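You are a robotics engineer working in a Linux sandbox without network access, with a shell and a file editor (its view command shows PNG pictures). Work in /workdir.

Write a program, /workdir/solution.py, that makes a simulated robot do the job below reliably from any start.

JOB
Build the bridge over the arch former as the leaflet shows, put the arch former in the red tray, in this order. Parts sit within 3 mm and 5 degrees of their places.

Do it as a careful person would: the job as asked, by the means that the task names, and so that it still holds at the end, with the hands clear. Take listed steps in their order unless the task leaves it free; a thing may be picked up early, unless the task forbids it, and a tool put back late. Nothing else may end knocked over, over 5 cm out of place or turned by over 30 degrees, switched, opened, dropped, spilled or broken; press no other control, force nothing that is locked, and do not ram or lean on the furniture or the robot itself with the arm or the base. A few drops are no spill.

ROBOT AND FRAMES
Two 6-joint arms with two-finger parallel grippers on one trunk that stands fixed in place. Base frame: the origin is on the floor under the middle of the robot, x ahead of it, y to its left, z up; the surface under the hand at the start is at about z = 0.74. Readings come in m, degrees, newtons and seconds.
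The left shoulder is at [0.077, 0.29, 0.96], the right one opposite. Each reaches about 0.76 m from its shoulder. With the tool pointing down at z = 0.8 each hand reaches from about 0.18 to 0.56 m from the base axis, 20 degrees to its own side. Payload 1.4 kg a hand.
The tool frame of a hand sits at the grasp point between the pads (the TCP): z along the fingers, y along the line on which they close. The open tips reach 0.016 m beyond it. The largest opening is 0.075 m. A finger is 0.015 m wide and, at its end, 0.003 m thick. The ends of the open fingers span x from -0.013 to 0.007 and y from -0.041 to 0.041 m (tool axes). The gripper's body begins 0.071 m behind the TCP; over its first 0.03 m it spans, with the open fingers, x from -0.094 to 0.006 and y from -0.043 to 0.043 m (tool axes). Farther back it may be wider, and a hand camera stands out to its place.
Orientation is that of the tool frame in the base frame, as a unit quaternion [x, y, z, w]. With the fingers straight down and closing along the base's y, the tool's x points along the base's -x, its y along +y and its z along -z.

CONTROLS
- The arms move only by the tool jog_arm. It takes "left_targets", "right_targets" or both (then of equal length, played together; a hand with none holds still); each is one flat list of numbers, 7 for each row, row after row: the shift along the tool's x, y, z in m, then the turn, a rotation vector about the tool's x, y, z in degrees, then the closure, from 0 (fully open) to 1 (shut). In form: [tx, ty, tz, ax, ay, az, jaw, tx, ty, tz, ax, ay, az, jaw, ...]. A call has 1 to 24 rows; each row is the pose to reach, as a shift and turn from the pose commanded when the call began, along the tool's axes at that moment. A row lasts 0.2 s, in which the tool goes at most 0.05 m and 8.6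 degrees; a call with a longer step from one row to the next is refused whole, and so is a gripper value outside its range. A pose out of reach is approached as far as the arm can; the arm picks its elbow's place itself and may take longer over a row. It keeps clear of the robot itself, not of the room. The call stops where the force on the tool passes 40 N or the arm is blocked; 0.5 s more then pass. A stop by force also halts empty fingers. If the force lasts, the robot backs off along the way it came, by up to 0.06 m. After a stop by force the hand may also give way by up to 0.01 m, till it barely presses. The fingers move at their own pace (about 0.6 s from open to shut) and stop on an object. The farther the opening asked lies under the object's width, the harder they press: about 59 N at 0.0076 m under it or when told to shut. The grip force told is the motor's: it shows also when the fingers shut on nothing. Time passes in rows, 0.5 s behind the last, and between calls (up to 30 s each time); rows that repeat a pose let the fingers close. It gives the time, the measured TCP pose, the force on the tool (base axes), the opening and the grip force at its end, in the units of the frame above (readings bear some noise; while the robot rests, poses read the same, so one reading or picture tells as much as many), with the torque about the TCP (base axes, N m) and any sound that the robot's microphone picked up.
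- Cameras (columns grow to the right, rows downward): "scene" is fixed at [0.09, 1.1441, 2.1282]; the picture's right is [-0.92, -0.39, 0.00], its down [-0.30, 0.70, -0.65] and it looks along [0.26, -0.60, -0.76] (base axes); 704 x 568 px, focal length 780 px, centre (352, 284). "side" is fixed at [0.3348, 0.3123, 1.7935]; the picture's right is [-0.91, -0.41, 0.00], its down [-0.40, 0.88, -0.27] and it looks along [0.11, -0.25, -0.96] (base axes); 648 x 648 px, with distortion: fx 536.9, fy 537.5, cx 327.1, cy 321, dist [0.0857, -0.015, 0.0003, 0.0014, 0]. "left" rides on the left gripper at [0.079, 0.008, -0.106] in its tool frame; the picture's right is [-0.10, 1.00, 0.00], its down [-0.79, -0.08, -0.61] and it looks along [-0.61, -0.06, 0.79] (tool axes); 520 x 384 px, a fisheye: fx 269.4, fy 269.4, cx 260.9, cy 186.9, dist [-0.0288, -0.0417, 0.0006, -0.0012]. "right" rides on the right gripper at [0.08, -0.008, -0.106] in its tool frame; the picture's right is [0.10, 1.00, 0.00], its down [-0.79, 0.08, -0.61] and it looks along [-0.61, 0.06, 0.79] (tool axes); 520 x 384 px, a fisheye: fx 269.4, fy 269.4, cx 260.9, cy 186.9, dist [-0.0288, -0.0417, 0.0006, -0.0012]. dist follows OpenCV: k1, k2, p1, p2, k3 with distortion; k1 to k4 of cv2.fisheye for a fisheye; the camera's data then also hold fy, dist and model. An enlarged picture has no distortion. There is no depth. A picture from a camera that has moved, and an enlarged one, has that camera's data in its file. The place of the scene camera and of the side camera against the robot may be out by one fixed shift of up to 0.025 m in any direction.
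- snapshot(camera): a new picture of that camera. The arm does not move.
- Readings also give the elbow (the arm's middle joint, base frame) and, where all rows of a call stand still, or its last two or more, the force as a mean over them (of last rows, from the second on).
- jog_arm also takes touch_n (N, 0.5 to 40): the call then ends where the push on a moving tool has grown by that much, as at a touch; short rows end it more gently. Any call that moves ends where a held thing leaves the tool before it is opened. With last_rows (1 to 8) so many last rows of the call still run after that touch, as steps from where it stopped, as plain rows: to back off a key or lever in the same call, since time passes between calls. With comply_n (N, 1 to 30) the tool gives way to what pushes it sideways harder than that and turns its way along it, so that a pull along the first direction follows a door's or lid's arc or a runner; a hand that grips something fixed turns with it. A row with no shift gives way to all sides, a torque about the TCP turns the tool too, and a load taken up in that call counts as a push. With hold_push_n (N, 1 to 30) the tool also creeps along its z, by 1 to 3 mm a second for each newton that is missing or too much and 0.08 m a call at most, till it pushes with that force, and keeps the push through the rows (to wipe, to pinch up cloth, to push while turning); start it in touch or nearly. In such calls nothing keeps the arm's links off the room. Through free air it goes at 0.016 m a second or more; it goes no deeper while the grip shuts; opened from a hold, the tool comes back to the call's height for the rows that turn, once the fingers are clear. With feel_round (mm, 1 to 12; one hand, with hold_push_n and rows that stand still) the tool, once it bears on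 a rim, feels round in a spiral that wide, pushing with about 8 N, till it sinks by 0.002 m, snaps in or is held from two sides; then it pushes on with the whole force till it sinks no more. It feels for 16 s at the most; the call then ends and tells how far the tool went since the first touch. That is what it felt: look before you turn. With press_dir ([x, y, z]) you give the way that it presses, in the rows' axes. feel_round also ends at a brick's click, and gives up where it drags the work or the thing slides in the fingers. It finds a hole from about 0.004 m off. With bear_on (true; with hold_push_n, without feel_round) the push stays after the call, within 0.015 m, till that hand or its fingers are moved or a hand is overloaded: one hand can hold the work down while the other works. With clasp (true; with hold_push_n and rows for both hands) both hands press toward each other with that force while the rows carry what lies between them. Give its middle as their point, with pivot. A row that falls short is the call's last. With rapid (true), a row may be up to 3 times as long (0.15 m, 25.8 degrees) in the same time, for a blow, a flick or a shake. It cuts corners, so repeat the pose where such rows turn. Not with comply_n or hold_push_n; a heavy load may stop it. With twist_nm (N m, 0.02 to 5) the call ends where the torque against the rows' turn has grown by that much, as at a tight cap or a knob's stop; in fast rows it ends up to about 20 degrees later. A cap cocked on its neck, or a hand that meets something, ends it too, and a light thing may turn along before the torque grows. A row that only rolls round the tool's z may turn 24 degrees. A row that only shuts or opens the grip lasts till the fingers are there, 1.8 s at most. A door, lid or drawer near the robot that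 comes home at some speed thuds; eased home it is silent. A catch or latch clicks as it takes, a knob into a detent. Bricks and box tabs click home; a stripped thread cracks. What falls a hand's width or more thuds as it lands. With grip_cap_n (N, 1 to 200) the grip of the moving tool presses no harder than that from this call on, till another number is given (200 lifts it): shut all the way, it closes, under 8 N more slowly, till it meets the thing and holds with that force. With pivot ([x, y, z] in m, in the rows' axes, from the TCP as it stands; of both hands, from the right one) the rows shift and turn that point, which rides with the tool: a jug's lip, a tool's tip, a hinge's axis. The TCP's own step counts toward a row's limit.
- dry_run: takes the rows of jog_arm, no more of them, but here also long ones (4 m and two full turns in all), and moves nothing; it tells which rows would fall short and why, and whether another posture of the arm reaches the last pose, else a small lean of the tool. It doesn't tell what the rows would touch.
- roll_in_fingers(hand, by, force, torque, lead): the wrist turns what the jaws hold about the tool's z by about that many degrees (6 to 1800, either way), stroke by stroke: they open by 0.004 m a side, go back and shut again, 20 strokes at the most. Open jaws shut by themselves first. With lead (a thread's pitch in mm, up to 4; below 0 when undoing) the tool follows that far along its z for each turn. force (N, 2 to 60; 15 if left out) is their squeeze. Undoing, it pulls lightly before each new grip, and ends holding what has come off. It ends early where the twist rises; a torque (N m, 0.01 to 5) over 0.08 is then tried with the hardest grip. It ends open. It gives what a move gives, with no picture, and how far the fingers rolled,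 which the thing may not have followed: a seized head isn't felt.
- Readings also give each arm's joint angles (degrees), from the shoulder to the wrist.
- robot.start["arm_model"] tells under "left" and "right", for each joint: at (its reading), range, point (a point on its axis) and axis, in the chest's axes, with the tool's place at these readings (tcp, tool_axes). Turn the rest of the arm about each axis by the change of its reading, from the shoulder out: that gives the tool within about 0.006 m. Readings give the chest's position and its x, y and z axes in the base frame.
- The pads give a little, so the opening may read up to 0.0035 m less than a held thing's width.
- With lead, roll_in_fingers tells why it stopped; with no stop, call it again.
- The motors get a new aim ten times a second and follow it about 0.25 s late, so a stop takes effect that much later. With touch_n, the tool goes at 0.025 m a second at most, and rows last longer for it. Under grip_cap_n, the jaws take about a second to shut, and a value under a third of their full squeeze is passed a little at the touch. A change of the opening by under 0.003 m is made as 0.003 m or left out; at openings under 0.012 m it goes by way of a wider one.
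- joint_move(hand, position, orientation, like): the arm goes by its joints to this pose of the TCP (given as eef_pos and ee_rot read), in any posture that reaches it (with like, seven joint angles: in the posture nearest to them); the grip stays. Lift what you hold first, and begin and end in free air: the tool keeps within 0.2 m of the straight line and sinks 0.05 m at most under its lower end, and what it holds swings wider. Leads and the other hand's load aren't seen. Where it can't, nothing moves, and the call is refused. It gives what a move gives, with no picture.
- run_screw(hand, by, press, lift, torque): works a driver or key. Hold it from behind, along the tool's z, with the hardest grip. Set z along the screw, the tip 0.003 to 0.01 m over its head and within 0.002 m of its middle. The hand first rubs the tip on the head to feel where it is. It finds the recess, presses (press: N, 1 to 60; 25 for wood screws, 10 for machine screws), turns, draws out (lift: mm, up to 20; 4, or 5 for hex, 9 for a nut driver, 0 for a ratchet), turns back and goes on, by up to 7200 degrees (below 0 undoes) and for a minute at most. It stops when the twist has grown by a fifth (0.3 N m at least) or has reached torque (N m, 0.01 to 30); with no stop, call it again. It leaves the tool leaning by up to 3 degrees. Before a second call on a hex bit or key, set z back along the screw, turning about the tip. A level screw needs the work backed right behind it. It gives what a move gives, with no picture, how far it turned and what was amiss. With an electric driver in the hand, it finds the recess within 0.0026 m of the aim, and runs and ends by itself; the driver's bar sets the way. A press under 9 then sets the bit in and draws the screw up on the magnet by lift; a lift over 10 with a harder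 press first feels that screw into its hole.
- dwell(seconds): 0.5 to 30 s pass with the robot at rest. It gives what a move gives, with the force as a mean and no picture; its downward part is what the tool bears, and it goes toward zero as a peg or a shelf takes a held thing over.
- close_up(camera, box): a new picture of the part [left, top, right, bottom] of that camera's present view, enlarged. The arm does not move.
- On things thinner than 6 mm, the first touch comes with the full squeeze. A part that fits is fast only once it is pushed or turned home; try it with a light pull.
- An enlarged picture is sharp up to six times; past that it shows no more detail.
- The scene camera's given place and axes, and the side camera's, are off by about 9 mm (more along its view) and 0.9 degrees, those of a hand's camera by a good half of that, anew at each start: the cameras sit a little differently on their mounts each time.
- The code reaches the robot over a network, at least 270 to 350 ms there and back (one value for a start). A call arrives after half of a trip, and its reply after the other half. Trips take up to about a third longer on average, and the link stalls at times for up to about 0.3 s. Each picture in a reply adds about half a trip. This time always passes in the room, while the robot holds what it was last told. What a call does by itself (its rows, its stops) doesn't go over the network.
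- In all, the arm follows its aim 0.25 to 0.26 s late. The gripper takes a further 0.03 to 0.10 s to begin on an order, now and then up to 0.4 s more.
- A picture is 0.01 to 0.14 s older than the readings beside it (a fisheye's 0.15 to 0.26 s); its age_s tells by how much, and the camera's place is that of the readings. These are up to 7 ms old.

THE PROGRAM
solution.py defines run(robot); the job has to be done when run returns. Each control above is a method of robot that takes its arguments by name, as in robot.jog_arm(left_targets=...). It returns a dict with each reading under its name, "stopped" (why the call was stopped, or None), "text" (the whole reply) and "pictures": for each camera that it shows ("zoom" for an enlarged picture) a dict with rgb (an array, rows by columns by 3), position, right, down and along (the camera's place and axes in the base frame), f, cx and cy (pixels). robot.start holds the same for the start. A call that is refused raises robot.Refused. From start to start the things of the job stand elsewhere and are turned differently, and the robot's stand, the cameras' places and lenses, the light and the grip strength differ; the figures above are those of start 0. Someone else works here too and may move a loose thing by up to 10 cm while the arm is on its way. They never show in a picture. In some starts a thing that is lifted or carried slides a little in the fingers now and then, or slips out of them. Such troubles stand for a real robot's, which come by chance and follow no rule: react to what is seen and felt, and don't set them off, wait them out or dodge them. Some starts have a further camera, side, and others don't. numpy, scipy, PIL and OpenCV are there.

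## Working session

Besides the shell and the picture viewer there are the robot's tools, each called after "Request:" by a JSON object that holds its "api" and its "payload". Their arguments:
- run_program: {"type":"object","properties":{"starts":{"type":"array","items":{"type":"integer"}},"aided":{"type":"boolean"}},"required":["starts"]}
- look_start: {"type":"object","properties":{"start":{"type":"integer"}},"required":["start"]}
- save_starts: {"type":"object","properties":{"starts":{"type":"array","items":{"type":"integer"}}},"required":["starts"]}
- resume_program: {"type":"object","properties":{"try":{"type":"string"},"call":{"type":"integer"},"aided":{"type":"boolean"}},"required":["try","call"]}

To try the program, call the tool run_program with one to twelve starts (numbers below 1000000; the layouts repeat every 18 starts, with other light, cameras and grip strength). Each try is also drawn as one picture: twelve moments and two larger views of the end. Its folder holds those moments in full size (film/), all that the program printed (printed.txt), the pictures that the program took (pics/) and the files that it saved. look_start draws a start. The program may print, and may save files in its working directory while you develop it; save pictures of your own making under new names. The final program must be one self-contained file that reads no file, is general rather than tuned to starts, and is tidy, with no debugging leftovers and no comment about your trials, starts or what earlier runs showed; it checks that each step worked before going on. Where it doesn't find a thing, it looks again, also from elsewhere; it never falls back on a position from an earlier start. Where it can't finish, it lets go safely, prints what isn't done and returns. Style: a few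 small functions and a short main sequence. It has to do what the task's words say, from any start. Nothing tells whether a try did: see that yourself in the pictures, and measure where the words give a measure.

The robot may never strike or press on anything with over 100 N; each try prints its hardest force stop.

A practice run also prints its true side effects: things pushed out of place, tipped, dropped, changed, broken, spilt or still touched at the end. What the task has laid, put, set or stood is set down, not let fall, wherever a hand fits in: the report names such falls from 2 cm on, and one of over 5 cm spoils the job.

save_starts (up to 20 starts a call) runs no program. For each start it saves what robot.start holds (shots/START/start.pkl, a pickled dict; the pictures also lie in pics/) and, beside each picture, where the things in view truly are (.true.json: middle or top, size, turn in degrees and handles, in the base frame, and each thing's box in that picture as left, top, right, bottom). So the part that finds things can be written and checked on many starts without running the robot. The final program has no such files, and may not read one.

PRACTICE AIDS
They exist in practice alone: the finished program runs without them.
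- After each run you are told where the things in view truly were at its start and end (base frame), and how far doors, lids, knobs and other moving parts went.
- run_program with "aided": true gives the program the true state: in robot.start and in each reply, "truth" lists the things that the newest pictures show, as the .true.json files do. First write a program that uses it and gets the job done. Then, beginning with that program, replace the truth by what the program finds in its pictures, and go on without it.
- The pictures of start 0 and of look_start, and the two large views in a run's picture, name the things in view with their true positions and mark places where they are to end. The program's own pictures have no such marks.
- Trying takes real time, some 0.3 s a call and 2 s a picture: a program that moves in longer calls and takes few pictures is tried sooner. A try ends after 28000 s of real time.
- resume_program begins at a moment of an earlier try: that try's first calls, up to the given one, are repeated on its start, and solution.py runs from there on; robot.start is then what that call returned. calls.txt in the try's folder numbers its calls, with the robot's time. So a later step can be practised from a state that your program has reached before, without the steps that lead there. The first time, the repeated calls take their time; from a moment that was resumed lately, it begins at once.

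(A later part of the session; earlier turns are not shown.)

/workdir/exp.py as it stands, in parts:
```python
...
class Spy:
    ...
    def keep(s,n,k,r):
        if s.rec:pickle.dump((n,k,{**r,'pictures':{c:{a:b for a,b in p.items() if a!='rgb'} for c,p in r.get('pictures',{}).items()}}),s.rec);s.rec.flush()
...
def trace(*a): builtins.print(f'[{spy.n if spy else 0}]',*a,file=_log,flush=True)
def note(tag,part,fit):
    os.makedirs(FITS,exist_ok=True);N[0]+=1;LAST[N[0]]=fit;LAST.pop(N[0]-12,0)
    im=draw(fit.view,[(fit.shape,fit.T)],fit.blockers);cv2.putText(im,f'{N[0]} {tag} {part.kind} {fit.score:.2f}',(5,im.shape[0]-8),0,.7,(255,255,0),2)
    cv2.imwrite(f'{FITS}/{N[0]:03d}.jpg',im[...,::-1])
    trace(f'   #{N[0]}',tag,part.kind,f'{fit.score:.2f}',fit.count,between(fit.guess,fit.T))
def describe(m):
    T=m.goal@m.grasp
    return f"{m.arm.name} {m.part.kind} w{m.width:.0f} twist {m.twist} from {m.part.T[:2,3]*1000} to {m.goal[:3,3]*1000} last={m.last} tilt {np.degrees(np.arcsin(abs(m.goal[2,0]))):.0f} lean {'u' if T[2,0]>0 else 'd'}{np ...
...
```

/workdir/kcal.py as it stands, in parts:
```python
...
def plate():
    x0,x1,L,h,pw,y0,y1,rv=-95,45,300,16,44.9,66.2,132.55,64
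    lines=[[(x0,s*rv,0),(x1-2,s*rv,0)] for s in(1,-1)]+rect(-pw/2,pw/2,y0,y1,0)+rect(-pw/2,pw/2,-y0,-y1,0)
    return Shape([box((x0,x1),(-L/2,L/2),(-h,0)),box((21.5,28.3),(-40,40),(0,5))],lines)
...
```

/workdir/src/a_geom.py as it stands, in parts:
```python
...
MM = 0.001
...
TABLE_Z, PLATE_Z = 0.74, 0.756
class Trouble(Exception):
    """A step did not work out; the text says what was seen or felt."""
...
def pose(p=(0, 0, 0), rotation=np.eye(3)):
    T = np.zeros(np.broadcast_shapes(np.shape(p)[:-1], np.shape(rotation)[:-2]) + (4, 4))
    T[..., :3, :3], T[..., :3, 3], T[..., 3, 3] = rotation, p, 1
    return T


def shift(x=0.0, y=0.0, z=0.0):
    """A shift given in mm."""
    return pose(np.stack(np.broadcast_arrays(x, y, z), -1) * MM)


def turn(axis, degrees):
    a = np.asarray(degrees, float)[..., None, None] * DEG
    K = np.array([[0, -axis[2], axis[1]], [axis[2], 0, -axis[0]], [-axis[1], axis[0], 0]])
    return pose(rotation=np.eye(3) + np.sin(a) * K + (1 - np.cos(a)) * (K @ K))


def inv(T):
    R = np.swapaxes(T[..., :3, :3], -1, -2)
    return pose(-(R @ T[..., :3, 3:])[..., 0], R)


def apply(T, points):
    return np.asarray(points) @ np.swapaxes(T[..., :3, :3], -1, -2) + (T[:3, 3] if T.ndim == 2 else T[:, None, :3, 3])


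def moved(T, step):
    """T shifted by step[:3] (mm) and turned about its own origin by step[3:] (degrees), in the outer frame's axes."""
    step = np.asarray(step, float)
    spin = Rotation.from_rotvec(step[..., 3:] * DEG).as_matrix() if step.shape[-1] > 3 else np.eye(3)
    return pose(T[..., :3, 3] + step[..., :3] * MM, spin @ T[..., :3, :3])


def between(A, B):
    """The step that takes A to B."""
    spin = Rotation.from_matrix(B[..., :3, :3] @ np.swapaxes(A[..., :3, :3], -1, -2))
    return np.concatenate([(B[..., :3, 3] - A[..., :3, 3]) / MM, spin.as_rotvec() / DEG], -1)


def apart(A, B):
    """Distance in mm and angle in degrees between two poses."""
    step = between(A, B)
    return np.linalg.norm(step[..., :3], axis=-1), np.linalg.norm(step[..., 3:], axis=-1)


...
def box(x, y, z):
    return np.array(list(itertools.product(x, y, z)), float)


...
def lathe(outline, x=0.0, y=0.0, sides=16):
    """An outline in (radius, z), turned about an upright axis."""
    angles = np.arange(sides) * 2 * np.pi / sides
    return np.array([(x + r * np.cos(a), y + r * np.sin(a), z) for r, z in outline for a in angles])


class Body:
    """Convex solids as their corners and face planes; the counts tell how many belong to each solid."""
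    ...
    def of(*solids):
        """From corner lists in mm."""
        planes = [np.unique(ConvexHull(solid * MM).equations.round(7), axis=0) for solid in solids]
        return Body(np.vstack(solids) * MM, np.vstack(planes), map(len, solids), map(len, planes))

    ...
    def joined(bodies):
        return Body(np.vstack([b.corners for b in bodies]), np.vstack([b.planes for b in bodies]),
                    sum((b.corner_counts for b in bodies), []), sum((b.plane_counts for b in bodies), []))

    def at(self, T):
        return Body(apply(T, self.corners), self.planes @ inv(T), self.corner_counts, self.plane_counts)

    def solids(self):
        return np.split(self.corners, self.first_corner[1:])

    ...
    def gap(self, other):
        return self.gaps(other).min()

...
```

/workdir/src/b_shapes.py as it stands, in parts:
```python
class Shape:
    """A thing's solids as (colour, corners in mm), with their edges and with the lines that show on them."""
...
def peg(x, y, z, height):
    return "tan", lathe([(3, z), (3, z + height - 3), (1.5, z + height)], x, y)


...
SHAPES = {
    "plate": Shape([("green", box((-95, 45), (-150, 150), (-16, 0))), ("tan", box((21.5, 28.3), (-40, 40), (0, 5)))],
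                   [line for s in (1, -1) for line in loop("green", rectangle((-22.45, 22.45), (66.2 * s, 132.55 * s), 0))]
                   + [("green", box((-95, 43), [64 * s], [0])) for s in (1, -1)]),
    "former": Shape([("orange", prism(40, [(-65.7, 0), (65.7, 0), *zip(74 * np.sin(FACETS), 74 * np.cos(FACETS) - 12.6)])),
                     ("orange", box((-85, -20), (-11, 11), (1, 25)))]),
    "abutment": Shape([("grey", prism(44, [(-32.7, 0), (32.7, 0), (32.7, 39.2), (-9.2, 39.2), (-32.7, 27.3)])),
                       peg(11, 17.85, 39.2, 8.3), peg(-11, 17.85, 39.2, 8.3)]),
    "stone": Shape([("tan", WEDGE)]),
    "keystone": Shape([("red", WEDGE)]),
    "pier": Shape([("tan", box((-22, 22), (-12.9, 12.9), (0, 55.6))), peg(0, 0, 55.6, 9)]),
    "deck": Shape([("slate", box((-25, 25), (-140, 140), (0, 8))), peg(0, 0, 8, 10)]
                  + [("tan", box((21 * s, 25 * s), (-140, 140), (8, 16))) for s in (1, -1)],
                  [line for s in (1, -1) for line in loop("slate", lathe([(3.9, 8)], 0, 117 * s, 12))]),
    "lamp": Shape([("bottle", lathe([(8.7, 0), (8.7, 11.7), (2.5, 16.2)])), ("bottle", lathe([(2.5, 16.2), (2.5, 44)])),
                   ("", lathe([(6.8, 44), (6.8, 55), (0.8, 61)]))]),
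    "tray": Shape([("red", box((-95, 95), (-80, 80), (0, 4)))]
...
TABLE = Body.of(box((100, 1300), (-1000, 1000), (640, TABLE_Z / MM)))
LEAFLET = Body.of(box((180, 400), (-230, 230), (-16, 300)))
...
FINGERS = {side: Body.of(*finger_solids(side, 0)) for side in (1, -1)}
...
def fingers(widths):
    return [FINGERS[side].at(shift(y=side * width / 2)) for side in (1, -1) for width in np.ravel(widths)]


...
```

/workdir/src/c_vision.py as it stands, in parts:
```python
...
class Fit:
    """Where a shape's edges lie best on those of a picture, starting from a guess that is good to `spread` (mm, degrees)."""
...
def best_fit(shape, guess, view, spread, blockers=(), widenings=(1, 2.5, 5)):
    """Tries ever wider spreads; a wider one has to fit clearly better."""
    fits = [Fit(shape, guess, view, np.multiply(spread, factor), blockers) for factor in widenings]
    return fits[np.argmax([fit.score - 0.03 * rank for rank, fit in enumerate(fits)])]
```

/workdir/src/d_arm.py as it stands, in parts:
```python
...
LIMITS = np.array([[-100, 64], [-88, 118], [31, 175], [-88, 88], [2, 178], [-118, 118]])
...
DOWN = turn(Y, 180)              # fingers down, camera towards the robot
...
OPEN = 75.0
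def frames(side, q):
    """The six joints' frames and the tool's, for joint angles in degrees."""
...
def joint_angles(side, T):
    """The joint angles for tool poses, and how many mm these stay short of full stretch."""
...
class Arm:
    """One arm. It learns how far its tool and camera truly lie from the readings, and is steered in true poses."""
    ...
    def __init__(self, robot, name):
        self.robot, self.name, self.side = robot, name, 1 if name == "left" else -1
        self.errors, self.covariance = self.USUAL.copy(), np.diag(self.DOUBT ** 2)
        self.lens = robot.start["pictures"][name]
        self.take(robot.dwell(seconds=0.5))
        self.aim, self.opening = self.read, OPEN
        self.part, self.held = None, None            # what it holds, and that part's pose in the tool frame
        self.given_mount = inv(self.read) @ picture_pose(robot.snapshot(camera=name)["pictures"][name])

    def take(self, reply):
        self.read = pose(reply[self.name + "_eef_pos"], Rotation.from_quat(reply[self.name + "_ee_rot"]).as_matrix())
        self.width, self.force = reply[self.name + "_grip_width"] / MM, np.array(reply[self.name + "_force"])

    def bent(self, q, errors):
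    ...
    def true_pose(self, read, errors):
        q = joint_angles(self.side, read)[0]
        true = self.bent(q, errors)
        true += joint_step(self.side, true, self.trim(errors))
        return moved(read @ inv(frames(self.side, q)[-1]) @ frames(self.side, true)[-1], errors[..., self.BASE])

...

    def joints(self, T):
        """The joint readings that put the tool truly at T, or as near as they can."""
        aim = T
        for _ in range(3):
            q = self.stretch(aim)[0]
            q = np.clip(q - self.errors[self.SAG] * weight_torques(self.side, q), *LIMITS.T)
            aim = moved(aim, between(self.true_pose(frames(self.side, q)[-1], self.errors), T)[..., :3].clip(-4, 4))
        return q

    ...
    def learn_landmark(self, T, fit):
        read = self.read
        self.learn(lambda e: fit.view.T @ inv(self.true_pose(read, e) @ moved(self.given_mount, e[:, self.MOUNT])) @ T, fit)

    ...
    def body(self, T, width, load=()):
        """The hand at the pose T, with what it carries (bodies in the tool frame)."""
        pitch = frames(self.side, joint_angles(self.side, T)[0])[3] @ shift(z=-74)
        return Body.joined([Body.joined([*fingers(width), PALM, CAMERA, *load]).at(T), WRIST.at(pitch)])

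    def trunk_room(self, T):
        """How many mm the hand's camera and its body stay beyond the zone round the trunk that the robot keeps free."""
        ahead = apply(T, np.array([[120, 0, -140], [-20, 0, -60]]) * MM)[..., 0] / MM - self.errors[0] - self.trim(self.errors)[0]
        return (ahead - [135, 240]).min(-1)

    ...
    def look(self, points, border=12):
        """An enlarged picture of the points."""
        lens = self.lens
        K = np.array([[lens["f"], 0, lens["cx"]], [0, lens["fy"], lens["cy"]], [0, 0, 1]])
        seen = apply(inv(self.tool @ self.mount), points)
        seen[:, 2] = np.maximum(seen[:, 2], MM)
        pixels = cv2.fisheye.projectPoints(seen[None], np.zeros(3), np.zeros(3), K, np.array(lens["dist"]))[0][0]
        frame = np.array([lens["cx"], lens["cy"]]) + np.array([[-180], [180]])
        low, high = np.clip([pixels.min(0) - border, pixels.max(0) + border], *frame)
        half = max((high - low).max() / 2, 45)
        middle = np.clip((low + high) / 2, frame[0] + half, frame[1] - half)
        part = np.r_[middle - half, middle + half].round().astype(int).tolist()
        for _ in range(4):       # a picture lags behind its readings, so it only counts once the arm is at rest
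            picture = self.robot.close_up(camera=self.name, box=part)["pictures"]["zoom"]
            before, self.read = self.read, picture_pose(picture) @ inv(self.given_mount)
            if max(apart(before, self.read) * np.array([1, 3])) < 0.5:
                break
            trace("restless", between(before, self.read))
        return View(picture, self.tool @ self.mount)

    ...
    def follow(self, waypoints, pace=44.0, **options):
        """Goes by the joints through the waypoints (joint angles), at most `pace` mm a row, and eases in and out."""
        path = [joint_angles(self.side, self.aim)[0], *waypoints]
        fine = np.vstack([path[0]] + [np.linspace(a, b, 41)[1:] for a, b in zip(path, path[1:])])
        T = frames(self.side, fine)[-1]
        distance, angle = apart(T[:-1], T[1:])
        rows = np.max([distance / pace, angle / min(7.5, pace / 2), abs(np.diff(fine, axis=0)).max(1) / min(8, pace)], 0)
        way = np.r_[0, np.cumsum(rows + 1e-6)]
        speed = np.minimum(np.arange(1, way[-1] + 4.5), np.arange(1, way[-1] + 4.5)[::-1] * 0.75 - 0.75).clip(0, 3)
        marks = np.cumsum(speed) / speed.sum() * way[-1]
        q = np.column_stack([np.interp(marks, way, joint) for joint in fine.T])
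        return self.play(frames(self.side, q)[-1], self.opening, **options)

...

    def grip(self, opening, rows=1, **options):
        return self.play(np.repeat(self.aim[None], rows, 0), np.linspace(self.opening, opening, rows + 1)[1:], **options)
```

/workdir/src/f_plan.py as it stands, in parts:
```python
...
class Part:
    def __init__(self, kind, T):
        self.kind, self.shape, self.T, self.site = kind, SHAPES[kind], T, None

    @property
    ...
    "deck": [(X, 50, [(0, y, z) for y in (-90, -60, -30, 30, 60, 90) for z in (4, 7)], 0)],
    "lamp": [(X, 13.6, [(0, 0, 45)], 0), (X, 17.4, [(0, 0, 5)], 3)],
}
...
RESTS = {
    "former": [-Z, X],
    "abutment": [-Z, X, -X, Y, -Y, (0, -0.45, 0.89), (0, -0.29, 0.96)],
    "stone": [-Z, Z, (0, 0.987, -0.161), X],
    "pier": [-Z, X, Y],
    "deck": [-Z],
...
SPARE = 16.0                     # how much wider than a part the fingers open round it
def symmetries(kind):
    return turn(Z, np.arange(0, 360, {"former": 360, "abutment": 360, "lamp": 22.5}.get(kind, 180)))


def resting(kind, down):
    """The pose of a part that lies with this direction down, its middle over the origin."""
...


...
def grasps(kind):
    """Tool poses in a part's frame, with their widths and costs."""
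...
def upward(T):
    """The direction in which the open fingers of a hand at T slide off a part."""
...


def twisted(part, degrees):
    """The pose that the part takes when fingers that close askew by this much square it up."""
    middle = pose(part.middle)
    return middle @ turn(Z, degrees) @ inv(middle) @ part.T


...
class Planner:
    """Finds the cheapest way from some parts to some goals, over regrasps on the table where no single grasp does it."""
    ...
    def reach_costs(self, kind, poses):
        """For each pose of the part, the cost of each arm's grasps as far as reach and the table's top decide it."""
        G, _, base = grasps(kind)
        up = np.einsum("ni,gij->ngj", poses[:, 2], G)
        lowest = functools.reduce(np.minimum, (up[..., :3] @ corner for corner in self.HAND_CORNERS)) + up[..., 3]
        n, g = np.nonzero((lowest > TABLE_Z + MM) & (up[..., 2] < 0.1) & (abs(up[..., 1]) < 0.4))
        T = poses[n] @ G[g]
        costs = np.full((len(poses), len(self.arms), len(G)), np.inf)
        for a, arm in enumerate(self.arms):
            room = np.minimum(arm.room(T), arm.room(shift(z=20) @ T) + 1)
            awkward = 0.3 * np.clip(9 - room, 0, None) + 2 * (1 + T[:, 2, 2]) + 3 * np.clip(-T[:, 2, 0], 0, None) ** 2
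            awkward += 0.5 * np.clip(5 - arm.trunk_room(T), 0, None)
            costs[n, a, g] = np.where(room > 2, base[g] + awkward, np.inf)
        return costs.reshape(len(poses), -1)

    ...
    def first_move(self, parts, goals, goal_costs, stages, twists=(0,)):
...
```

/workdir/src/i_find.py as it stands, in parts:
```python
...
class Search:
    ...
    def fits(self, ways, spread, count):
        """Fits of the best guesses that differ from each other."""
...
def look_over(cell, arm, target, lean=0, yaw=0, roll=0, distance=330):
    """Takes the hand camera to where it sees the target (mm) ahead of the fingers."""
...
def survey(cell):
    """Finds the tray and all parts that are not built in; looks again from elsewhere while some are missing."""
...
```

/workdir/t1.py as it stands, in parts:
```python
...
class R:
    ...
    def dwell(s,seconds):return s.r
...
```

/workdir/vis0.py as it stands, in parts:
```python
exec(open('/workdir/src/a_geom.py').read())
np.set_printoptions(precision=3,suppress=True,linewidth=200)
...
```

```bash
cd /workdir && mkdir -p old && cp -r src old/src5 && python3 - <<'E'
import re
def sub(f,a,b,n=1):
    s=open(f).read();assert s.count(a)>=1,(f,a);open(f,'w').write(s.replace(a,b) if n==0 else s.replace(a,b,n))
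# shapes
sub('src/b_shapes.py','lathe([(8.7, 0), (8.7, 11.7), (2.5, 16.2)])','lathe([(9.1, 0), (9.1, 11.7), (2.5, 16.2)])')
sub('src/b_shapes.py','lathe([(6.8, 44), (6.8, 55), (0.8, 61)])','lathe([(7.1, 44), (7.1, 55), (1.1, 61)])')
sub('src/b_shapes.py','peg(0, 0, 8, 10)','peg(0, 0, 8, 10.7)')
sub('src/f_plan.py','[(X, 13.6, [(0, 0, 45)], 0), (X, 17.4, [(0, 0, 5)], 3)]','[(X, 14, [(0, 0, 45)], 0), (X, 18, [(0, 0, 5)], 3)]')
# geometry helper
sub('src/a_geom.py','def between(A, B):','''def pivoted(T, point, axis, degrees):
    """T turned about a point, both given in the outer frame."""
    return pose(point) @ turn(axis, degrees) @ pose(-point) @ T


def between(A, B):''')
# vision
sub('src/c_vision.py','''    return fits[np.argmax([fit.score - 0.03 * rank for rank, fit in enumerate(fits)])]''',
'''    return fits[np.argmax([fit.score - rank * (0.03 + 4 / (fit.count + 1)) for rank, fit in enumerate(fits)])]''')
# arm
sub('src/d_arm.py','''        self.lens = robot.start["pictures"][name]
        self.take(robot.dwell(seconds=0.5))
        self.aim, self.opening = self.read, OPEN
        self.part, self.held = None, None            # what it holds, and that part's pose in the tool frame
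''','''        self.lens = robot.start["pictures"][name]
        self.part, self.held = None, None            # what it holds, and that part's pose in the tool frame
        self.failed = []                             # tool poses at which a grasp went wrong
        self.take(robot.dwell(seconds=0.5))
        self.aim, self.opening = self.read, OPEN
''')
sub('src/d_arm.py','''        self.width, self.force = reply[self.name + "_grip_width"] / MM, np.array(reply[self.name + "_force"])
''','''        self.width = reply[self.name + "_grip_width"] / MM
        if self.part:
            self.part.T = self.tool @ self.held
''')
sub('src/d_arm.py','''    def joints(self, T):''','''    def effort(self, T, least=2):
        """How awkward it is to work at the true poses T; endless where they leave less than the least room."""
        room = np.minimum(self.room(T), self.room(shift(z=20) @ T) + 1)
        cost = 0.3 * np.clip(9 - room, 0, None) + 2 * (1 + T[:, 2, 2]) + 3 * np.clip(-T[:, 2, 0], 0, None) ** 2
        cost += 0.5 * np.clip(5 - self.trunk_room(T), 0, None)
        for failed in self.failed:
            cost += 8 * (np.add(*apart(failed, T)) < 30)
        return np.where(room > least, cost, np.inf)

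    def joints(self, T):''')
sub('src/d_arm.py','np.array([1, 3])) < 0.5:','np.array([1, 3])) < 0.8:')
sub('src/d_arm.py','''        marks = np.cumsum(speed) / speed.sum() * way[-1]
''','''        marks = np.cumsum(np.r_[speed, 0, 0]) / speed.sum() * way[-1]
''')
sub('src/d_arm.py','''    def grip(self, opening''','''    def settle(self, T, axes=(1, 1, 1)):
        """Goes to T and makes up, along the given axes, for what the joints' friction leaves it short."""
        for _ in range(3):
            self.move(T, pace=2.5, touching=True)
            lag = between(T, self.tool)[:3] * axes
            trace("  settle", lag)
            if np.linalg.norm(lag * [1, 1, 0.5]) < 0.6:
                break
            self.aim = moved(self.aim, lag.clip(-2, 2))

    def grip(self, opening''')
# planner
sub('src/f_plan.py','''        self.kind, self.shape, self.T, self.site = kind, SHAPES[kind], T, None
''','''        self.kind, self.shape, self.T = kind, SHAPES[kind], T
        self.site, self.touch_ups = None, 0          # its place on the plate once it is built in; how often it was set right
''')
sub('src/f_plan.py','''            room = np.minimum(arm.room(T), arm.room(shift(z=20) @ T) + 1)
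            awkward = 0.3 * np.clip(9 - room, 0, None) + 2 * (1 + T[:, 2, 2]) + 3 * np.clip(-T[:, 2, 0], 0, None) ** 2
            awkward += 0.5 * np.clip(5 - arm.trunk_room(T), 0, None)
            costs[n, a, g] = np.where(room > 2, base[g] + awkward, np.inf)
''','''            costs[n, a, g] = base[g] + arm.effort(T)
''')
sub('src/f_plan.py','''def twisted(part, degrees):
    """The pose that the part takes when fingers that close askew by this much square it up."""
    middle = pose(part.middle)
    return middle @ turn(Z, degrees) @ inv(middle) @ part.T
''','''def tipped(T, degrees):
    """A part of the bridge, tipped towards the robot about its near edge."""
    return pivoted(T, T[:3, 3] - 22 * MM * X, Y, -degrees)


def twisted(part, degrees):
    """The pose that a part takes when fingers that close askew square it up: on the bridge it tips, elsewhere it turns."""
    if part.T[2, 3] > PLATE_Z + 20 * MM:
        return tipped(part.T, abs(degrees))
    return pivoted(part.T, part.middle, Z, degrees)
''')
E
cat > src/g_cell.py <<'E'


# ---------------------------------------------------------------- the table and what is known to stand on it

CELL = 4.0                       # mm, the grain of maps of the table


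def footprint(body, origin, size):
    """A map, with rows along y, of where the body's lower solids stand."""
    cells = np.zeros(size, np.uint8)
    for solid in body.solids():
        if solid[:, 2].min() < TABLE_Z + 70 * MM:
            cv2.fillConvexPoly(cells, cv2.convexHull(((solid[:, :2] / MM - origin) / CELL).round().astype(np.int32)), 1)
    return cells


class Cell:
    def __init__(self, robot):
        self.arms = [Arm(robot, name) for name in ("left", "right")]
        self.plate, self.parts = None, []

    def of_kind(self, kind):
        return [part for part in self.parts if part.kind == kind]

    def built(self):
        return [part for part in self.parts if part.site is not None]

    def loose(self):
        return [part for part in self.parts if part.site is None and part.kind != "tray"]

    def bodies(self, without=None):
        return [part.body for part in [self.plate] + self.parts if part and part is not without]

    def fixed(self, without=None):
        """The table, the plate, the leaflet behind it, the tray and the bridge as far as it stands."""
        parts = [part for part in [self.plate] + self.built() + self.of_kind("tray") if part is not without]
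        return Body.joined([TABLE, LEAFLET.at(self.plate.T)] + [part.body for part in parts])

    def bridge(self, without=None):
        """The plate with what is built on it, as one shape."""
        return Shape([(colour, apply(inv(self.plate.T) @ part.T, corners) / MM) for part in [self.plate] + self.built()
                      if part is not without for colour, corners in part.shape.solids], self.plate.shape.lines)

    def stages(self, part, downs, avoid=()):
        """Roomy poses for laying the part on the table: some well-spread ones for each yaw and each direction that is to point down."""
        x0, y0, _ = self.plate.T[:3, 3] / MM
        x, y = np.meshgrid(np.arange(max(x0 - 280, 220), 620, CELL), np.arange(y0 - 460, y0 + 460, CELL))
        taken = footprint(Body.joined(self.bodies(without=part) + list(avoid)), (x[0, 0], y[0, 0]), x.shape)
        room = cv2.distanceTransform(1 - taken, cv2.DIST_L2, 3) * CELL
        stages = []
        for down, yaw in itertools.product(downs, range(0, 360, 15)):
            T = turn(Z, yaw) @ resting(part.kind, down)
            least = cv2.erode(room, footprint(part.shape.body.at(T), (-38 * CELL, -38 * CELL), (77, 77)), borderValue=0)
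            merit = np.where(least > 14, np.minimum(least, 50) - abs(y - y0) / 25 - abs(x - 400) / 25, -np.inf)
            for _ in range(10):
                if np.isfinite(merit.max()):
                    best = np.unravel_index(merit.argmax(), merit.shape)
                    stages.append(shift(x[best], y[best], TABLE_Z / MM) @ T)
                    merit[np.hypot(x - x[best], y - y[best]) < 70] = -np.inf
        return np.reshape(stages, (-1, 4, 4))

    def easiest(self, arms, tools, costs, opening, least=2):
        """The arm and the index of the tool pose that cost least, among those that leave the hand clear; else None."""
        obstacles = Body.joined([self.fixed()] + [part.body for part in self.loose() if part is not arms[0].part])
        costs = np.array([costs + arm.effort(tools, least) for arm in arms])
        for a, i in zip(*np.unravel_index(np.argsort(costs, None)[:np.isfinite(costs).sum()], costs.shape)):
            if arms[a].body(tools[i], opening).gap(obstacles) > least / 2:
                return arms[a], i
        return None
E
cat > src/h_hands.py <<'E'


# ---------------------------------------------------------------- going about, taking up and letting go

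HEADROOM = Body.of(box((100, 1300), (-1000, 1000), (640, TABLE_Z / MM + 60)))
RAISE = np.array([0, -1, 0, 1, 0, 0])
LYING = (5, 5, 1.5, 0.7, 0.7, 5)                  # how far a part on the table may be from where it was last seen


def go(cell, arm, T):
    """Takes the hand to T by the joints, as high as it needs to keep clear of all things."""
    obstacles = Body.joined([HEADROOM, LEAFLET.at(cell.plate.T), *cell.bodies(without=arm.part)] if cell.plate else [HEADROOM])
    load = [arm.part.shape.body.at(arm.held)] if arm.part else []
    start, end = joint_angles(arm.side, arm.aim)[0], arm.joints(T)

    @functools.cache
    def leg(a, b):
        far = apart(*frames(arm.side, np.array([a, b]))[-1])
        length = far[0] + 2 * far[1]
        q = np.linspace(a, b, int(length / 25) + 3)
        gaps = [arm.body(tool, arm.width, load).gap(obstacles) for tool in arm.true_pose(frames(arm.side, q)[-1], arm.errors)]
        cramped = np.clip(-arm.trunk_room(frames(arm.side, q)[-1]), 0, None)
        return length * (1 + np.mean(np.clip(25 - np.array(gaps), 0, None) ** 2 + cramped ** 2) / 10)

    def raised(q, degrees):
        return tuple(np.clip(q + RAISE * degrees, *LIMITS.T))

    ways = [[tuple(start), raised(start, a), raised(end, b), tuple(end)] for a, b in itertools.product((0, 6, 13, 24), repeat=2)]
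    if stopped := arm.follow(min(ways, key=lambda way: sum(map(leg, way, way[1:])))[1:]):
        raise Trouble(f"the {arm.name} arm was stopped on its way: {stopped}")


def park(cell, arm):
    parking = shift(290, 500 * arm.side, 1000) @ turn(Z, 40 * arm.side) @ DOWN
    if apart(arm.tool, parking)[0] > 60:
        go(cell, arm, parking)


def travel(cell, arm, T):
    """Goes to T once the other arm is out of the way."""
    park(cell, next(other for other in cell.arms if other is not arm))
    go(cell, arm, T)


def backed(T, distance):
    return pose(upward(T) * distance * MM) @ T


def find_again(cell, arm, part):
    """Updates a lying part's pose from a close look."""
    fit = Fit(part.shape, part.T, arm.look(part.body.corners, 25), LYING, arm.blockers() + cell.bodies(without=part))
    note("lying", part, fit)
    if fit.score < 0.45:
        raise Trouble(f"the {part.kind} is not where it was seen")
    part.T = fit.T


def check_grip(move):
    if not -5 < move.arm.width - move.width < 3:
        raise Trouble(f"the fingers are {move.arm.width:.0f} mm apart, which does not suit the {move.part.kind}")


def check_hold(cell, move, view):
    """Measures how the held part sits in the fingers."""
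    arm, part = move.arm, move.part
    fit = best_fit(part.shape, arm.tool @ arm.held, view, (1.5, 1.5), arm.blockers() + cell.bodies(without=part))
    note("held", part, fit)
    if fit.score < 0.4:
        raise Trouble(f"the {part.kind} does not show in the fingers")
    part.T, arm.held = fit.T, inv(arm.tool) @ fit.T


def close_on(cell, move):
    """Brings the fingers round the part and shuts them. Gives False where the part turns out to lie otherwise than planned."""
    arm, part, planned = move.arm, move.part, move.tool
    arm.opening = move.opening
    travel(cell, arm, backed(move.tool, 50))
    for distance in (16, 0):
        find_again(cell, arm, part)
        if (np.array(apart(planned, move.tool)) > 8).any():
            return False
        if arm.move(backed(move.tool, distance), pace=8 if distance else 4) or apart(arm.tool, backed(move.tool, distance))[0] > 5:
            raise Trouble(f"the fingers met something on their way to the {part.kind}")
    arm.grip(0, touching=True)
    if not -5 < arm.width - move.width < 3:
        let_go(arm, move.opening)
        raise Trouble(f"the fingers did not close flat on the {part.kind}")
    arm.part, arm.held = part, inv(arm.tool) @ move.tool @ inv(move.grasp)
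    return True


def let_go(arm, opening):
    """Opens the fingers and lifts them clear."""
    arm.part = None
    arm.grip(opening, rows=4, touching=True)
    arm.move(backed(arm.tool, 45), pace=6)


def set_down(arm, goal, opening):
    arm.move(shift(z=-1.5) @ goal @ inv(arm.held), pace=5, touching=True)
    arm.part.T = goal
    let_go(arm, opening)


def lay_down(cell, move):
    """Lays the held part at the move's goal, on the table or in the tray."""
    arm = move.arm
    travel(cell, arm, shift(z=45) @ move.goal @ inv(arm.held))
    check_grip(move)
    check_hold(cell, move, arm.look(move.part.body.corners, 20))
    if move.last:
        tray = cell.of_kind("tray")[0]
        before = tray.T
        find_again(cell, arm, tray)
        move.goal = tray.T @ inv(before) @ move.goal
    tool = move.goal @ inv(arm.held)
    if not cell.easiest([arm], tool[None], 0, [arm.width, move.opening], least=-2):
        raise Trouble(f"the {move.part.kind} sits too far askew in the fingers")
    set_down(arm, move.goal, move.opening)


def put_aside(cell, arm):
    """Lays whatever the fingers hold on a free spot of the table, the way it hangs."""
    part, opening = arm.part, min(OPEN, arm.width + SPARE)
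    stages = cell.stages(part, [-part.T[2, :3]])
    hand = apply(stages @ inv(arm.held), Planner.HAND_CORNERS)[..., 2].min(-1)
    stages = shift(z=np.clip((TABLE_Z - hand) / MM + 3, 0, None)) @ stages
    choice = cell.easiest([arm], stages @ inv(arm.held), apart(stages, part.T)[0] / 100, opening)
    if not choice:
        raise Trouble(f"there is no room to lay the {part.kind} down")
    travel(cell, arm, shift(z=45) @ stages[choice[1]] @ inv(arm.held))
    set_down(arm, stages[choice[1]], opening)
E
cat > src/j_job.py <<'E'


# ---------------------------------------------------------------- the bridge, in the leaflet's order

SITES = [("former", np.eye(4)),
         *(("abutment", shift(0, 99.3 * s, -6) @ turn(Z, 90 - 90 * s)) for s in (1, -1)),
         *(("stone", shift(z=-12.6) @ turn(X, angle * s) @ shift(z=73.1)) for angle in (54, 36, 18) for s in (1, -1)),
         ("keystone", shift(z=60.5)),
         *(("pier", shift(0, 117 * s, 33.2)) for s in (1, -1)),
         ("deck", shift(z=88.8)),
         ("lamp", shift(z=96.8))]
TILTS = {"abutment": range(3, 18, 2), "stone": range(0, 23, 2), "keystone": range(0, 23, 2), "deck": range(0, 23, 2)}


def goals_for(kind, T):
    """Poses for letting go of a part whose place is T, and their costs.

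    Far from the robot the hand cannot close along x, so a part goes in near edge first; a stone at the crown can also be
    held by its upper edges and slide the last few mm.
    """
    tilts = np.array(TILTS.get(kind, [0]))
    goals, costs = tipped(T, tilts), tilts * (tilts / 6 if kind == "abutment" else 1.0)
    if "stone" in kind and T[2, 2] > 0.9:
        drops = np.arange(8, 15, 2)
        goals, costs = np.concatenate([goals, T @ shift(z=drops)]), np.r_[costs, drops]
    return (goals[:, None] @ symmetries(kind)).reshape(-1, 4, 4), np.repeat(costs, len(symmetries(kind)))


def plan(cell, parts, goals, costs, patience=2):
    """The next move on the way to the goals; it takes another part aside where that one is in the way."""
    planner = Planner(cell.arms, cell.fixed(without=parts[0]), cell.loose())
    for rests, twist in ((1, 0), (1, 30), (4, 42)):
        twists = range(-twist, twist + 1, 6) if parts[0].site is None else [0]
        move = planner.first_move(parts, goals, costs, cell.stages(parts[0], RESTS[parts[0].kind][:rests]), twists)
        if move:
            break
    else:
        raise Trouble(f"no grasp takes the {parts[0].kind} there")
    if not move.in_the_way:
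        return move
    if not patience:
        raise Trouble(f"the {move.in_the_way[0].kind} is in the way")
    return plan_aside(cell, move.in_the_way[0], move.hands + [move.part.shape.body.at(move.goal)], patience - 1)


def plan_aside(cell, part, avoid=(), patience=2):
    stages = cell.stages(part, [-Z, -part.T[2, :3]][:1 if part.T[2, 2] > 0.9 else 2], [*avoid, part.body])
    if not len(stages):
        raise Trouble(f"there is no room to lay the {part.kind} aside")
    move = plan(cell, [part], stages, apart(stages, part.T)[0] / 100, patience)
    move.last = False
    return move


def walled_in(cell, part):
    """Whether the bridge will bar the way to the part by the time that it is needed."""
    if part.kind == "former" or part.middle[0] < cell.plate.middle[0] or part.middle[2] > PLATE_Z + 25 * MM:
        return False
    if abs(part.middle[1] - cell.plate.middle[1]) > 0.3:
        return False
    needed = max(i for i, (kind, _) in enumerate(SITES) if kind == part.kind)
    bridge = [SHAPES[kind].body.at(cell.plate.T @ site) for kind, site in SITES[:needed]]
    stages = cell.stages(part, [-part.T[2, :3]])
    return not Planner(cell.arms, Body.joined([cell.fixed()] + bridge), []).first_move([part], stages, np.zeros(len(stages)), stages[:0])


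# ---------------------------------------------------------------- checking the bridge and setting it right

SEATED = (2, 1, 0.7, 0.7, 0.7, 1)                 # how far a part that went in well may be from its place


def surroundings(cell, site):
    return apply(cell.plate.T @ site, box((-45, 45), (-55, 55), (-20, 20)) * MM)


def sight_bridge(cell, arm, view, without=None):
    """The step from where the bridge is mapped to where this arm sees it from here."""
    others = [part.body for part in cell.parts if part.site is None or part is without]
    fit = best_fit(cell.bridge(without), cell.plate.T, view, (2, 0.5), arm.blockers() + others)
    note("bridge", cell.plate, fit)
    if fit.score < 0.35:
        raise Trouble("the bridge does not show where it stood")
    if fit.count > 150:
        arm.learn_landmark(cell.plate.T, fit)
    before, view.T = view.T, arm.tool @ arm.mount
    return view.T @ inv(before) @ fit.T @ inv(cell.plate.T)


def miss(cell, part):
    """How far a built part's middle lies from its place, and how the part is turned."""
    middle = pose(part.shape.middle)
    return between(cell.plate.T @ part.site @ middle, part.T @ middle) * [1, 1, 1, 1, 1, part.kind != "lamp"]


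def seated(cell, part):
    """Whether a part bears on what it should. The stones and the former can still slide across the bridge."""
    limits = {"former": (99, 3, 3, 3, 3, 3), "stone": (99, 3, 2.5, 4.5, 2.5, 3.5), "keystone": (99, 3, 2, 4.5, 2.5, 3.5),
              "abutment": (2.5, 2.5, 2, 2.5, 2.5, 3)}.get(part.kind, (3, 3, 3.5, 4, 4, 4))
    return (abs(miss(cell, part)) < limits).all()


def review(cell, arm, parts):
    """Measures where built parts sit, and gives those that do not show. The first is not counted on to find the bridge."""
    view = arm.look(np.vstack([surroundings(cell, part.site) for part in parts]))
    seen, unseen = sight_bridge(cell, arm, view, without=parts[0]), []
    for part in parts:
        place, blockers = cell.plate.T @ part.site, [body.at(seen) for body in cell.bodies(without=part)]
        guess = part.T if seated(cell, part) else place
        fit = best_fit(part.shape, seen @ guess, view, SEATED, arm.blockers() + blockers, (1, 3, 8))
        note("built", part, fit)
        if fit.score < 0.45 or fit.count < 40:
            unseen.append(part)
            continue
        part.T = inv(seen) @ fit.T
        trace("SITS", label(part), miss(cell, part), round(fit.score, 2), fit.count, seated(cell, part))
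        if seated(cell, part):
            part.T = moved(place, miss(cell, part)[:3] * ["stone" in part.kind or part.kind == "former", part.kind == "former", 0])
    truth(cell)
    return unseen


def with_neighbours(cell, part):
    return [part] + [other for other in cell.built()
                     if other is not part and "stone" in other.kind and np.linalg.norm(other.middle - part.middle) < 40 * MM]


def look_closer(cell, part):
    """Measures a built part from other sides; forgets it where it does not show from any."""
    arm = cell.arms[0 if part.middle[1] > 0 else 1]
    for lean, yaw in ((30, 0), (15, 50), (50, 20)):
        look_over(cell, arm, part.middle / MM, lean, yaw, distance=210)
        if not review(cell, arm, [part]):
            return
    cell.parts.remove(part)
    raise Trouble(f"the {part.kind} does not show at its place")


def inspect(cell):
    """Measures all that is built, each half with the arm on its side."""
    for arm in cell.arms:
        parts = [part for part in cell.built() if part.site[1, 3] * arm.side >= 0]
        if parts:
            look_over(cell, arm, apply(cell.plate.T, np.array([0, 55 * arm.side, 60]) * MM) / MM, 25, 15, distance=250)
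            for part in review(cell, arm, parts[::-1]):
                trace("UNSEEN", label(part))
                look_closer(cell, part)


def approach(cell, part, tools, costs, opening):
    """Brings the best suited hand to one of the tool poses at the bridge; gives the arm and its sighting of the bridge."""
    choice = cell.easiest(cell.arms, tools, costs, opening)
    if not choice:
        return None, None
    arm, tool = choice[0], tools[choice[1]]
    arm.opening = opening
    travel(cell, arm, backed(tool, 40))
    arm.move(sight_bridge(cell, arm, arm.look(surroundings(cell, part.site))) @ tool, pace=5)
    return arm, sight_bridge(cell, arm, arm.look(surroundings(cell, part.site)), without=part)


def nudge(cell, part):
    """Slides a stone across the bridge to its place: one finger pushes it as the hand closes."""
    place, side = cell.plate.T @ part.site, np.sign(miss(cell, part)[0])
    G, widths, costs = grasps(part.kind)
    tilts, across = np.arange(0, 46, 5), widths == 44
    face = apply(place, part.shape.middle + side * 22 * MM * X)
    tools = pivoted(shift(-4 * side) @ place, face, Y, -tilts)[:, None] @ G[across]
    arm, seen = approach(cell, part, tools.reshape(-1, 4, 4), (tilts[:, None] / 4 + costs[across]).ravel(), OPEN)
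    if arm:
        stone, finger = part.shape.body.at(inv(arm.tool) @ seen @ place), np.sign(arm.tool[0, 1]) * side
        clear = [w for w in np.arange(47, OPEN - 3, 0.25) if FINGERS[finger].at(shift(y=finger * w / 2)).gap(stone) > 0]
        trace("NUDGE", label(part), miss(cell, part)[0], arm.name, clear[:1], np.degrees(np.arcsin(arm.tool[2, 1])))
        arm.grip(min(clear, default=OPEN), rows=4, touching=True)
        trace("  width", arm.width)
        let_go(arm, OPEN)
    return arm


def press(cell, part):
    """Seats a stone that stands proud with the tips of the shut fingers."""
    leans, yaws = np.mgrid[0:61:10, -90:91:30].reshape(2, -1)
    tools = pose(apply(part.T, 34 * MM * Z)) @ turn(Y, -leans) @ turn(Z, yaws) @ DOWN @ shift(z=-16)
    arm, seen = approach(cell, part, tools, leans / 20, 0)
    if arm:
        place = seen @ cell.plate.T @ part.site
        depth = Body.joined(fingers(0)).at(arm.tool).gap(part.shape.body.at(place)) + 3.5
        trace("PRESS", label(part), miss(cell, part), arm.name, depth)
        arm.move(moved(arm.tool, -depth * place[:3, 2]), pace=2.5, touching=True)
        trace("  lag", between(arm.aim, arm.read))
        arm.move(backed(arm.tool, 45), pace=6)
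        arm.grip(OPEN)
    return arm


def misfits(cell):
    return [part for part in cell.built() if not seated(cell, part) or "stone" in part.kind and abs(miss(cell, part)[0]) > 1.7]


def set_right(cell, part):
    """Tries the gentlest remedy for a part that is out of place; the last is to take it up anew."""
    part.touch_ups += 1
    arm, distance, angle = None, *np.linalg.norm(miss(cell, part).reshape(2, 3), axis=1)
    if "stone" in part.kind and seated(cell, part) and distance < 10:
        arm = nudge(cell, part)
    elif "stone" in part.kind and distance < 7 and angle < 12 and part.touch_ups < 3:
        arm = press(cell, part)
    if arm:
        review(cell, arm, with_neighbours(cell, part))
        return
    look_closer(cell, part)
    lifted = part.shape.body.at(shift(z=8) @ part.T)
    if not seated(cell, part) and all(lifted.gap(other.body) > -2 for other in cell.built() if other is not part):
        trace("REPICK", label(part))
        part.site = None


# ---------------------------------------------------------------- building

SEARCH = [(0, 0, 0), (0, 0, 0), (2, 0, 0), (-2, 0, 0), (0, 2, 0), (0, -2, 0), (0, 0, 0.9), (0, 0, -0.9)]     # x, y, yaw


def way_in(kind, goal, site):
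    """The poses by which a part goes the last bit: the first is just clear of what it meets, the last is where it is let go."""
    outward = np.sign(site[1, 3])
    if kind == "abutment":       # the near inner corner dips into the pocket and slides up against its walls; then the rest follows
        corner, tilt = apply(goal, np.array([-22 * outward, -32.7, 0]) * MM), np.degrees(np.arcsin(abs(goal[2, 0])))
        steep = pivoted(goal, corner, Y, min(0, tilt - 5))
        dipped = pivoted(steep, corner, X, 3.5 * outward)
        return [shift(x, y * outward, z) @ T for x, y, z, T in ((2.2, 2.2, 10, dipped), (2.2, 2.2, 1.5, dipped), (-3, -3, 1.5, dipped),
                                                                (-3, -2, 0.5, steep), (-1.5, -0.5, -1, goal))]
    if kind == "stone":          # it leans on the steeper of the two faces that bear it
        bias = outward * (36 - np.degrees(np.arccos(site[2, 2]))) / 36
        return [shift(z=6) @ goal, shift(0, 1.2 * bias, 1) @ goal]
    return [shift(z=z) @ goal for z in {"former": (8, 0.5), "keystone": (8, -1), "lamp": (14, -2)}.get(kind, (12, -2))]


def build_in(cell, move, site):
    """Sets the held part in its place on the bridge and looks whether it sits there."""
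    arm, part = move.arm, move.part

    def sight(known=None):
        check_grip(move)
        view = arm.look(np.vstack([part.body.corners, surroundings(cell, site)]), 20)
        seen = known if known is not None and part.kind == "deck" else sight_bridge(cell, arm, view)
        check_hold(cell, move, view)
        return seen

    beside = shift(-70, 0, 30) if part.kind == "deck" else shift(z=35)       # from above, the deck hides the bridge
    travel(cell, arm, beside @ move.goal @ inv(arm.held))
    seen, (goals, costs) = sight(), goals_for(part.kind, cell.plate.T @ site)
    costs = np.where(apart(goals, move.goal)[1] < 30, costs, np.inf)
    choice = cell.easiest([arm], goals @ inv(arm.held), costs, [move.width, move.opening], least=0.4)
    if not choice:
        raise Trouble(f"the {part.kind} sits too far askew in the fingers")
    goal = goals[choice[1]]
    trace("  goal", between(cell.plate.T @ site, goal))
    way = way_in(part.kind, goal, site)
    for x, y, yaw in SEARCH:
        arm.move(seen @ way[0] @ inv(arm.held), pace=6)
        seen = sight(seen)
        trace("hover miss", between(seen @ way[0], part.T))
        first, *rest = [moved(seen @ T, [x, y, 0, 0, 0, yaw]) @ inv(arm.held) for T in way]
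        arm.settle(first)
        for T in rest:
            arm.move(T, pace=2.5, touching=True)
            trace("  lag", between(arm.aim, arm.read))
        seen = sight(seen)
        proud = (part.body.corners - part.shape.body.at(seen @ goal).corners)[:, 2].max() / MM
        trace("end miss", between(seen @ way[-1], part.T), round(proud, 1))
        if proud < 4 or "stone" in part.kind:
            break
    else:
        raise Trouble(f"the {part.kind} does not go in")
    if "stone" in part.kind or part.kind == "former":
        axes = np.array([1, part.kind == "former", 0])
        off = between(part.T, seen @ way[-1])[:3] * axes
        if np.linalg.norm(off) > 0.5:
            target, arm.aim = moved(arm.tool, off), moved(arm.read, between(arm.read, arm.aim) * np.r_[1 - axes, 1, 1, 1])
            arm.settle(target, axes)
    let_go(arm, move.opening)
    part.site, part.T = site, cell.plate.T @ site
    if part in review(cell, arm, with_neighbours(cell, part)):
        look_closer(cell, part)


def draw_out(cell, move):
    """Slides the held former out from under the arch, lightly pressed on the plate."""
    arm, former = move.arm, move.part
    left = miss(cell, former)[0] + 60
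    start, aim = arm.tool, arm.true_pose(arm.aim, arm.errors)
    for x, pace in ((0, 2), (left - 16, 3), (left, 6)):
        stopped = arm.move(shift(-x, 0, -1) @ aim, pace=pace, touching=True)
        trace("  lag", between(arm.aim, arm.read))
        if stopped:
            let_go(arm, move.opening)
            raise Trouble(f"drawing out the former was stopped: {stopped}")
    former.site = None


def carry_out(cell, move, site=None):
    """Takes the move's part up, and builds it in at the site or lays it down."""
    trace("MOVE", describe(move))
    move.arm.failed.append(move.tool)
    if close_on(cell, move):
        if move.part.site is not None:
            draw_out(cell, move)
        move.arm.move(shift(z=30) @ move.arm.tool, pace=6)
        check_grip(move)
        if move.last and site is not None:
            build_in(cell, move, site)
        else:
            lay_down(cell, move)
    move.arm.failed.pop()


def fill(cell, kind, site):
    """Does the next move towards having a part at the site."""
    place = SHAPES[kind].body.at(cell.plate.T @ site)
    there = sorted((part for part in cell.loose() if part.body.gap(place) < 0), key=lambda part: -part.middle[2])
    aside = [part for part in there[:1] if part.kind != kind] or [part for part in cell.loose() if walled_in(cell, part)]
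    if aside:
        carry_out(cell, plan_aside(cell, aside[0]))
    else:
        parts = there[:1] or [part for part in cell.loose() if part.kind == kind]
        carry_out(cell, plan(cell, parts, *goals_for(kind, cell.plate.T @ site)), site)


def empty_sites(cell, sites):
    return [(kind, site) for kind, site in sites if not any(part.site is site for part in cell.parts)]


def build(cell, sites):
    """Fills the sites in their order, and looks over the whole at the end."""
    inspected = False
    for _ in range(70):
        keep(cell)
        if wrong := [part for part in misfits(cell) if part.touch_ups < 4]:
            set_right(cell, wrong[0])
        elif empty := empty_sites(cell, sites):
            fill(cell, *empty[0])
        elif inspected:
            return
        else:
            inspect(cell)
            inspected = True
    raise Trouble("the building makes no headway")


def in_tray(cell):
    return any((abs(apply(inv(tray.T), former.body.corners)[:, :2]) < np.array([94, 79]) * MM).all()
               for former in cell.of_kind("former") for tray in cell.of_kind("tray"))


def remove_former(cell):
    """Draws the former out and lays it in the tray."""
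    former, tray = cell.of_kind("former")[0], cell.of_kind("tray")[0]
    for _ in range(8):
        keep(cell)
        if in_tray(cell):
            return
        inside = turn(Z, np.arange(0, 360, 10)) @ shift(16, 0, 4)
        spare = (np.array([91, 76]) - abs(apply(inside, former.shape.body.corners)[..., :2]).max(1) / MM).min(1)
        move = plan(cell, [former], tray.T @ inside[spare > 4], 0.4 * np.clip(10 - spare[spare > 4], 0, None))
        carry_out(cell, move)
        find_again(cell, move.arm, former)
    raise Trouble("the former does not get into the tray")


def free_hands(cell):
    """Lifts both hands, lays down what they hold and opens them."""
    for arm in cell.arms:
        arm.move(backed(arm.tool, 30), pace=6)
        if arm.part and arm.width > 2:
            put_aside(cell, arm)
        arm.part = None
        arm.grip(OPEN)


def persevere(cell, job, *arguments):
    """Does a job; after trouble it frees the hands, finds everything anew and goes on."""
    for attempt in range(7):
        try:
            if attempt:
                free_hands(cell)
                inspect(cell)
                survey(cell)
            return job(cell, *arguments)
        except Trouble as trouble:
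            trace("TROUBLE", trouble)
            last = trouble
    raise last


def do_job(cell):
    if len(cell.built()) < 13 and not in_tray(cell) and not any(p.kind == "deck" for p in cell.built()):
        persevere(cell, build, SITES[:-2])
    if any(p.kind == "former" for p in cell.built()):
        persevere(cell, build, SITES)
    persevere(cell, remove_former)
    inspect(cell)
    for arm in cell.arms:
        park(cell, arm)
E
```

```text
(no output)
```

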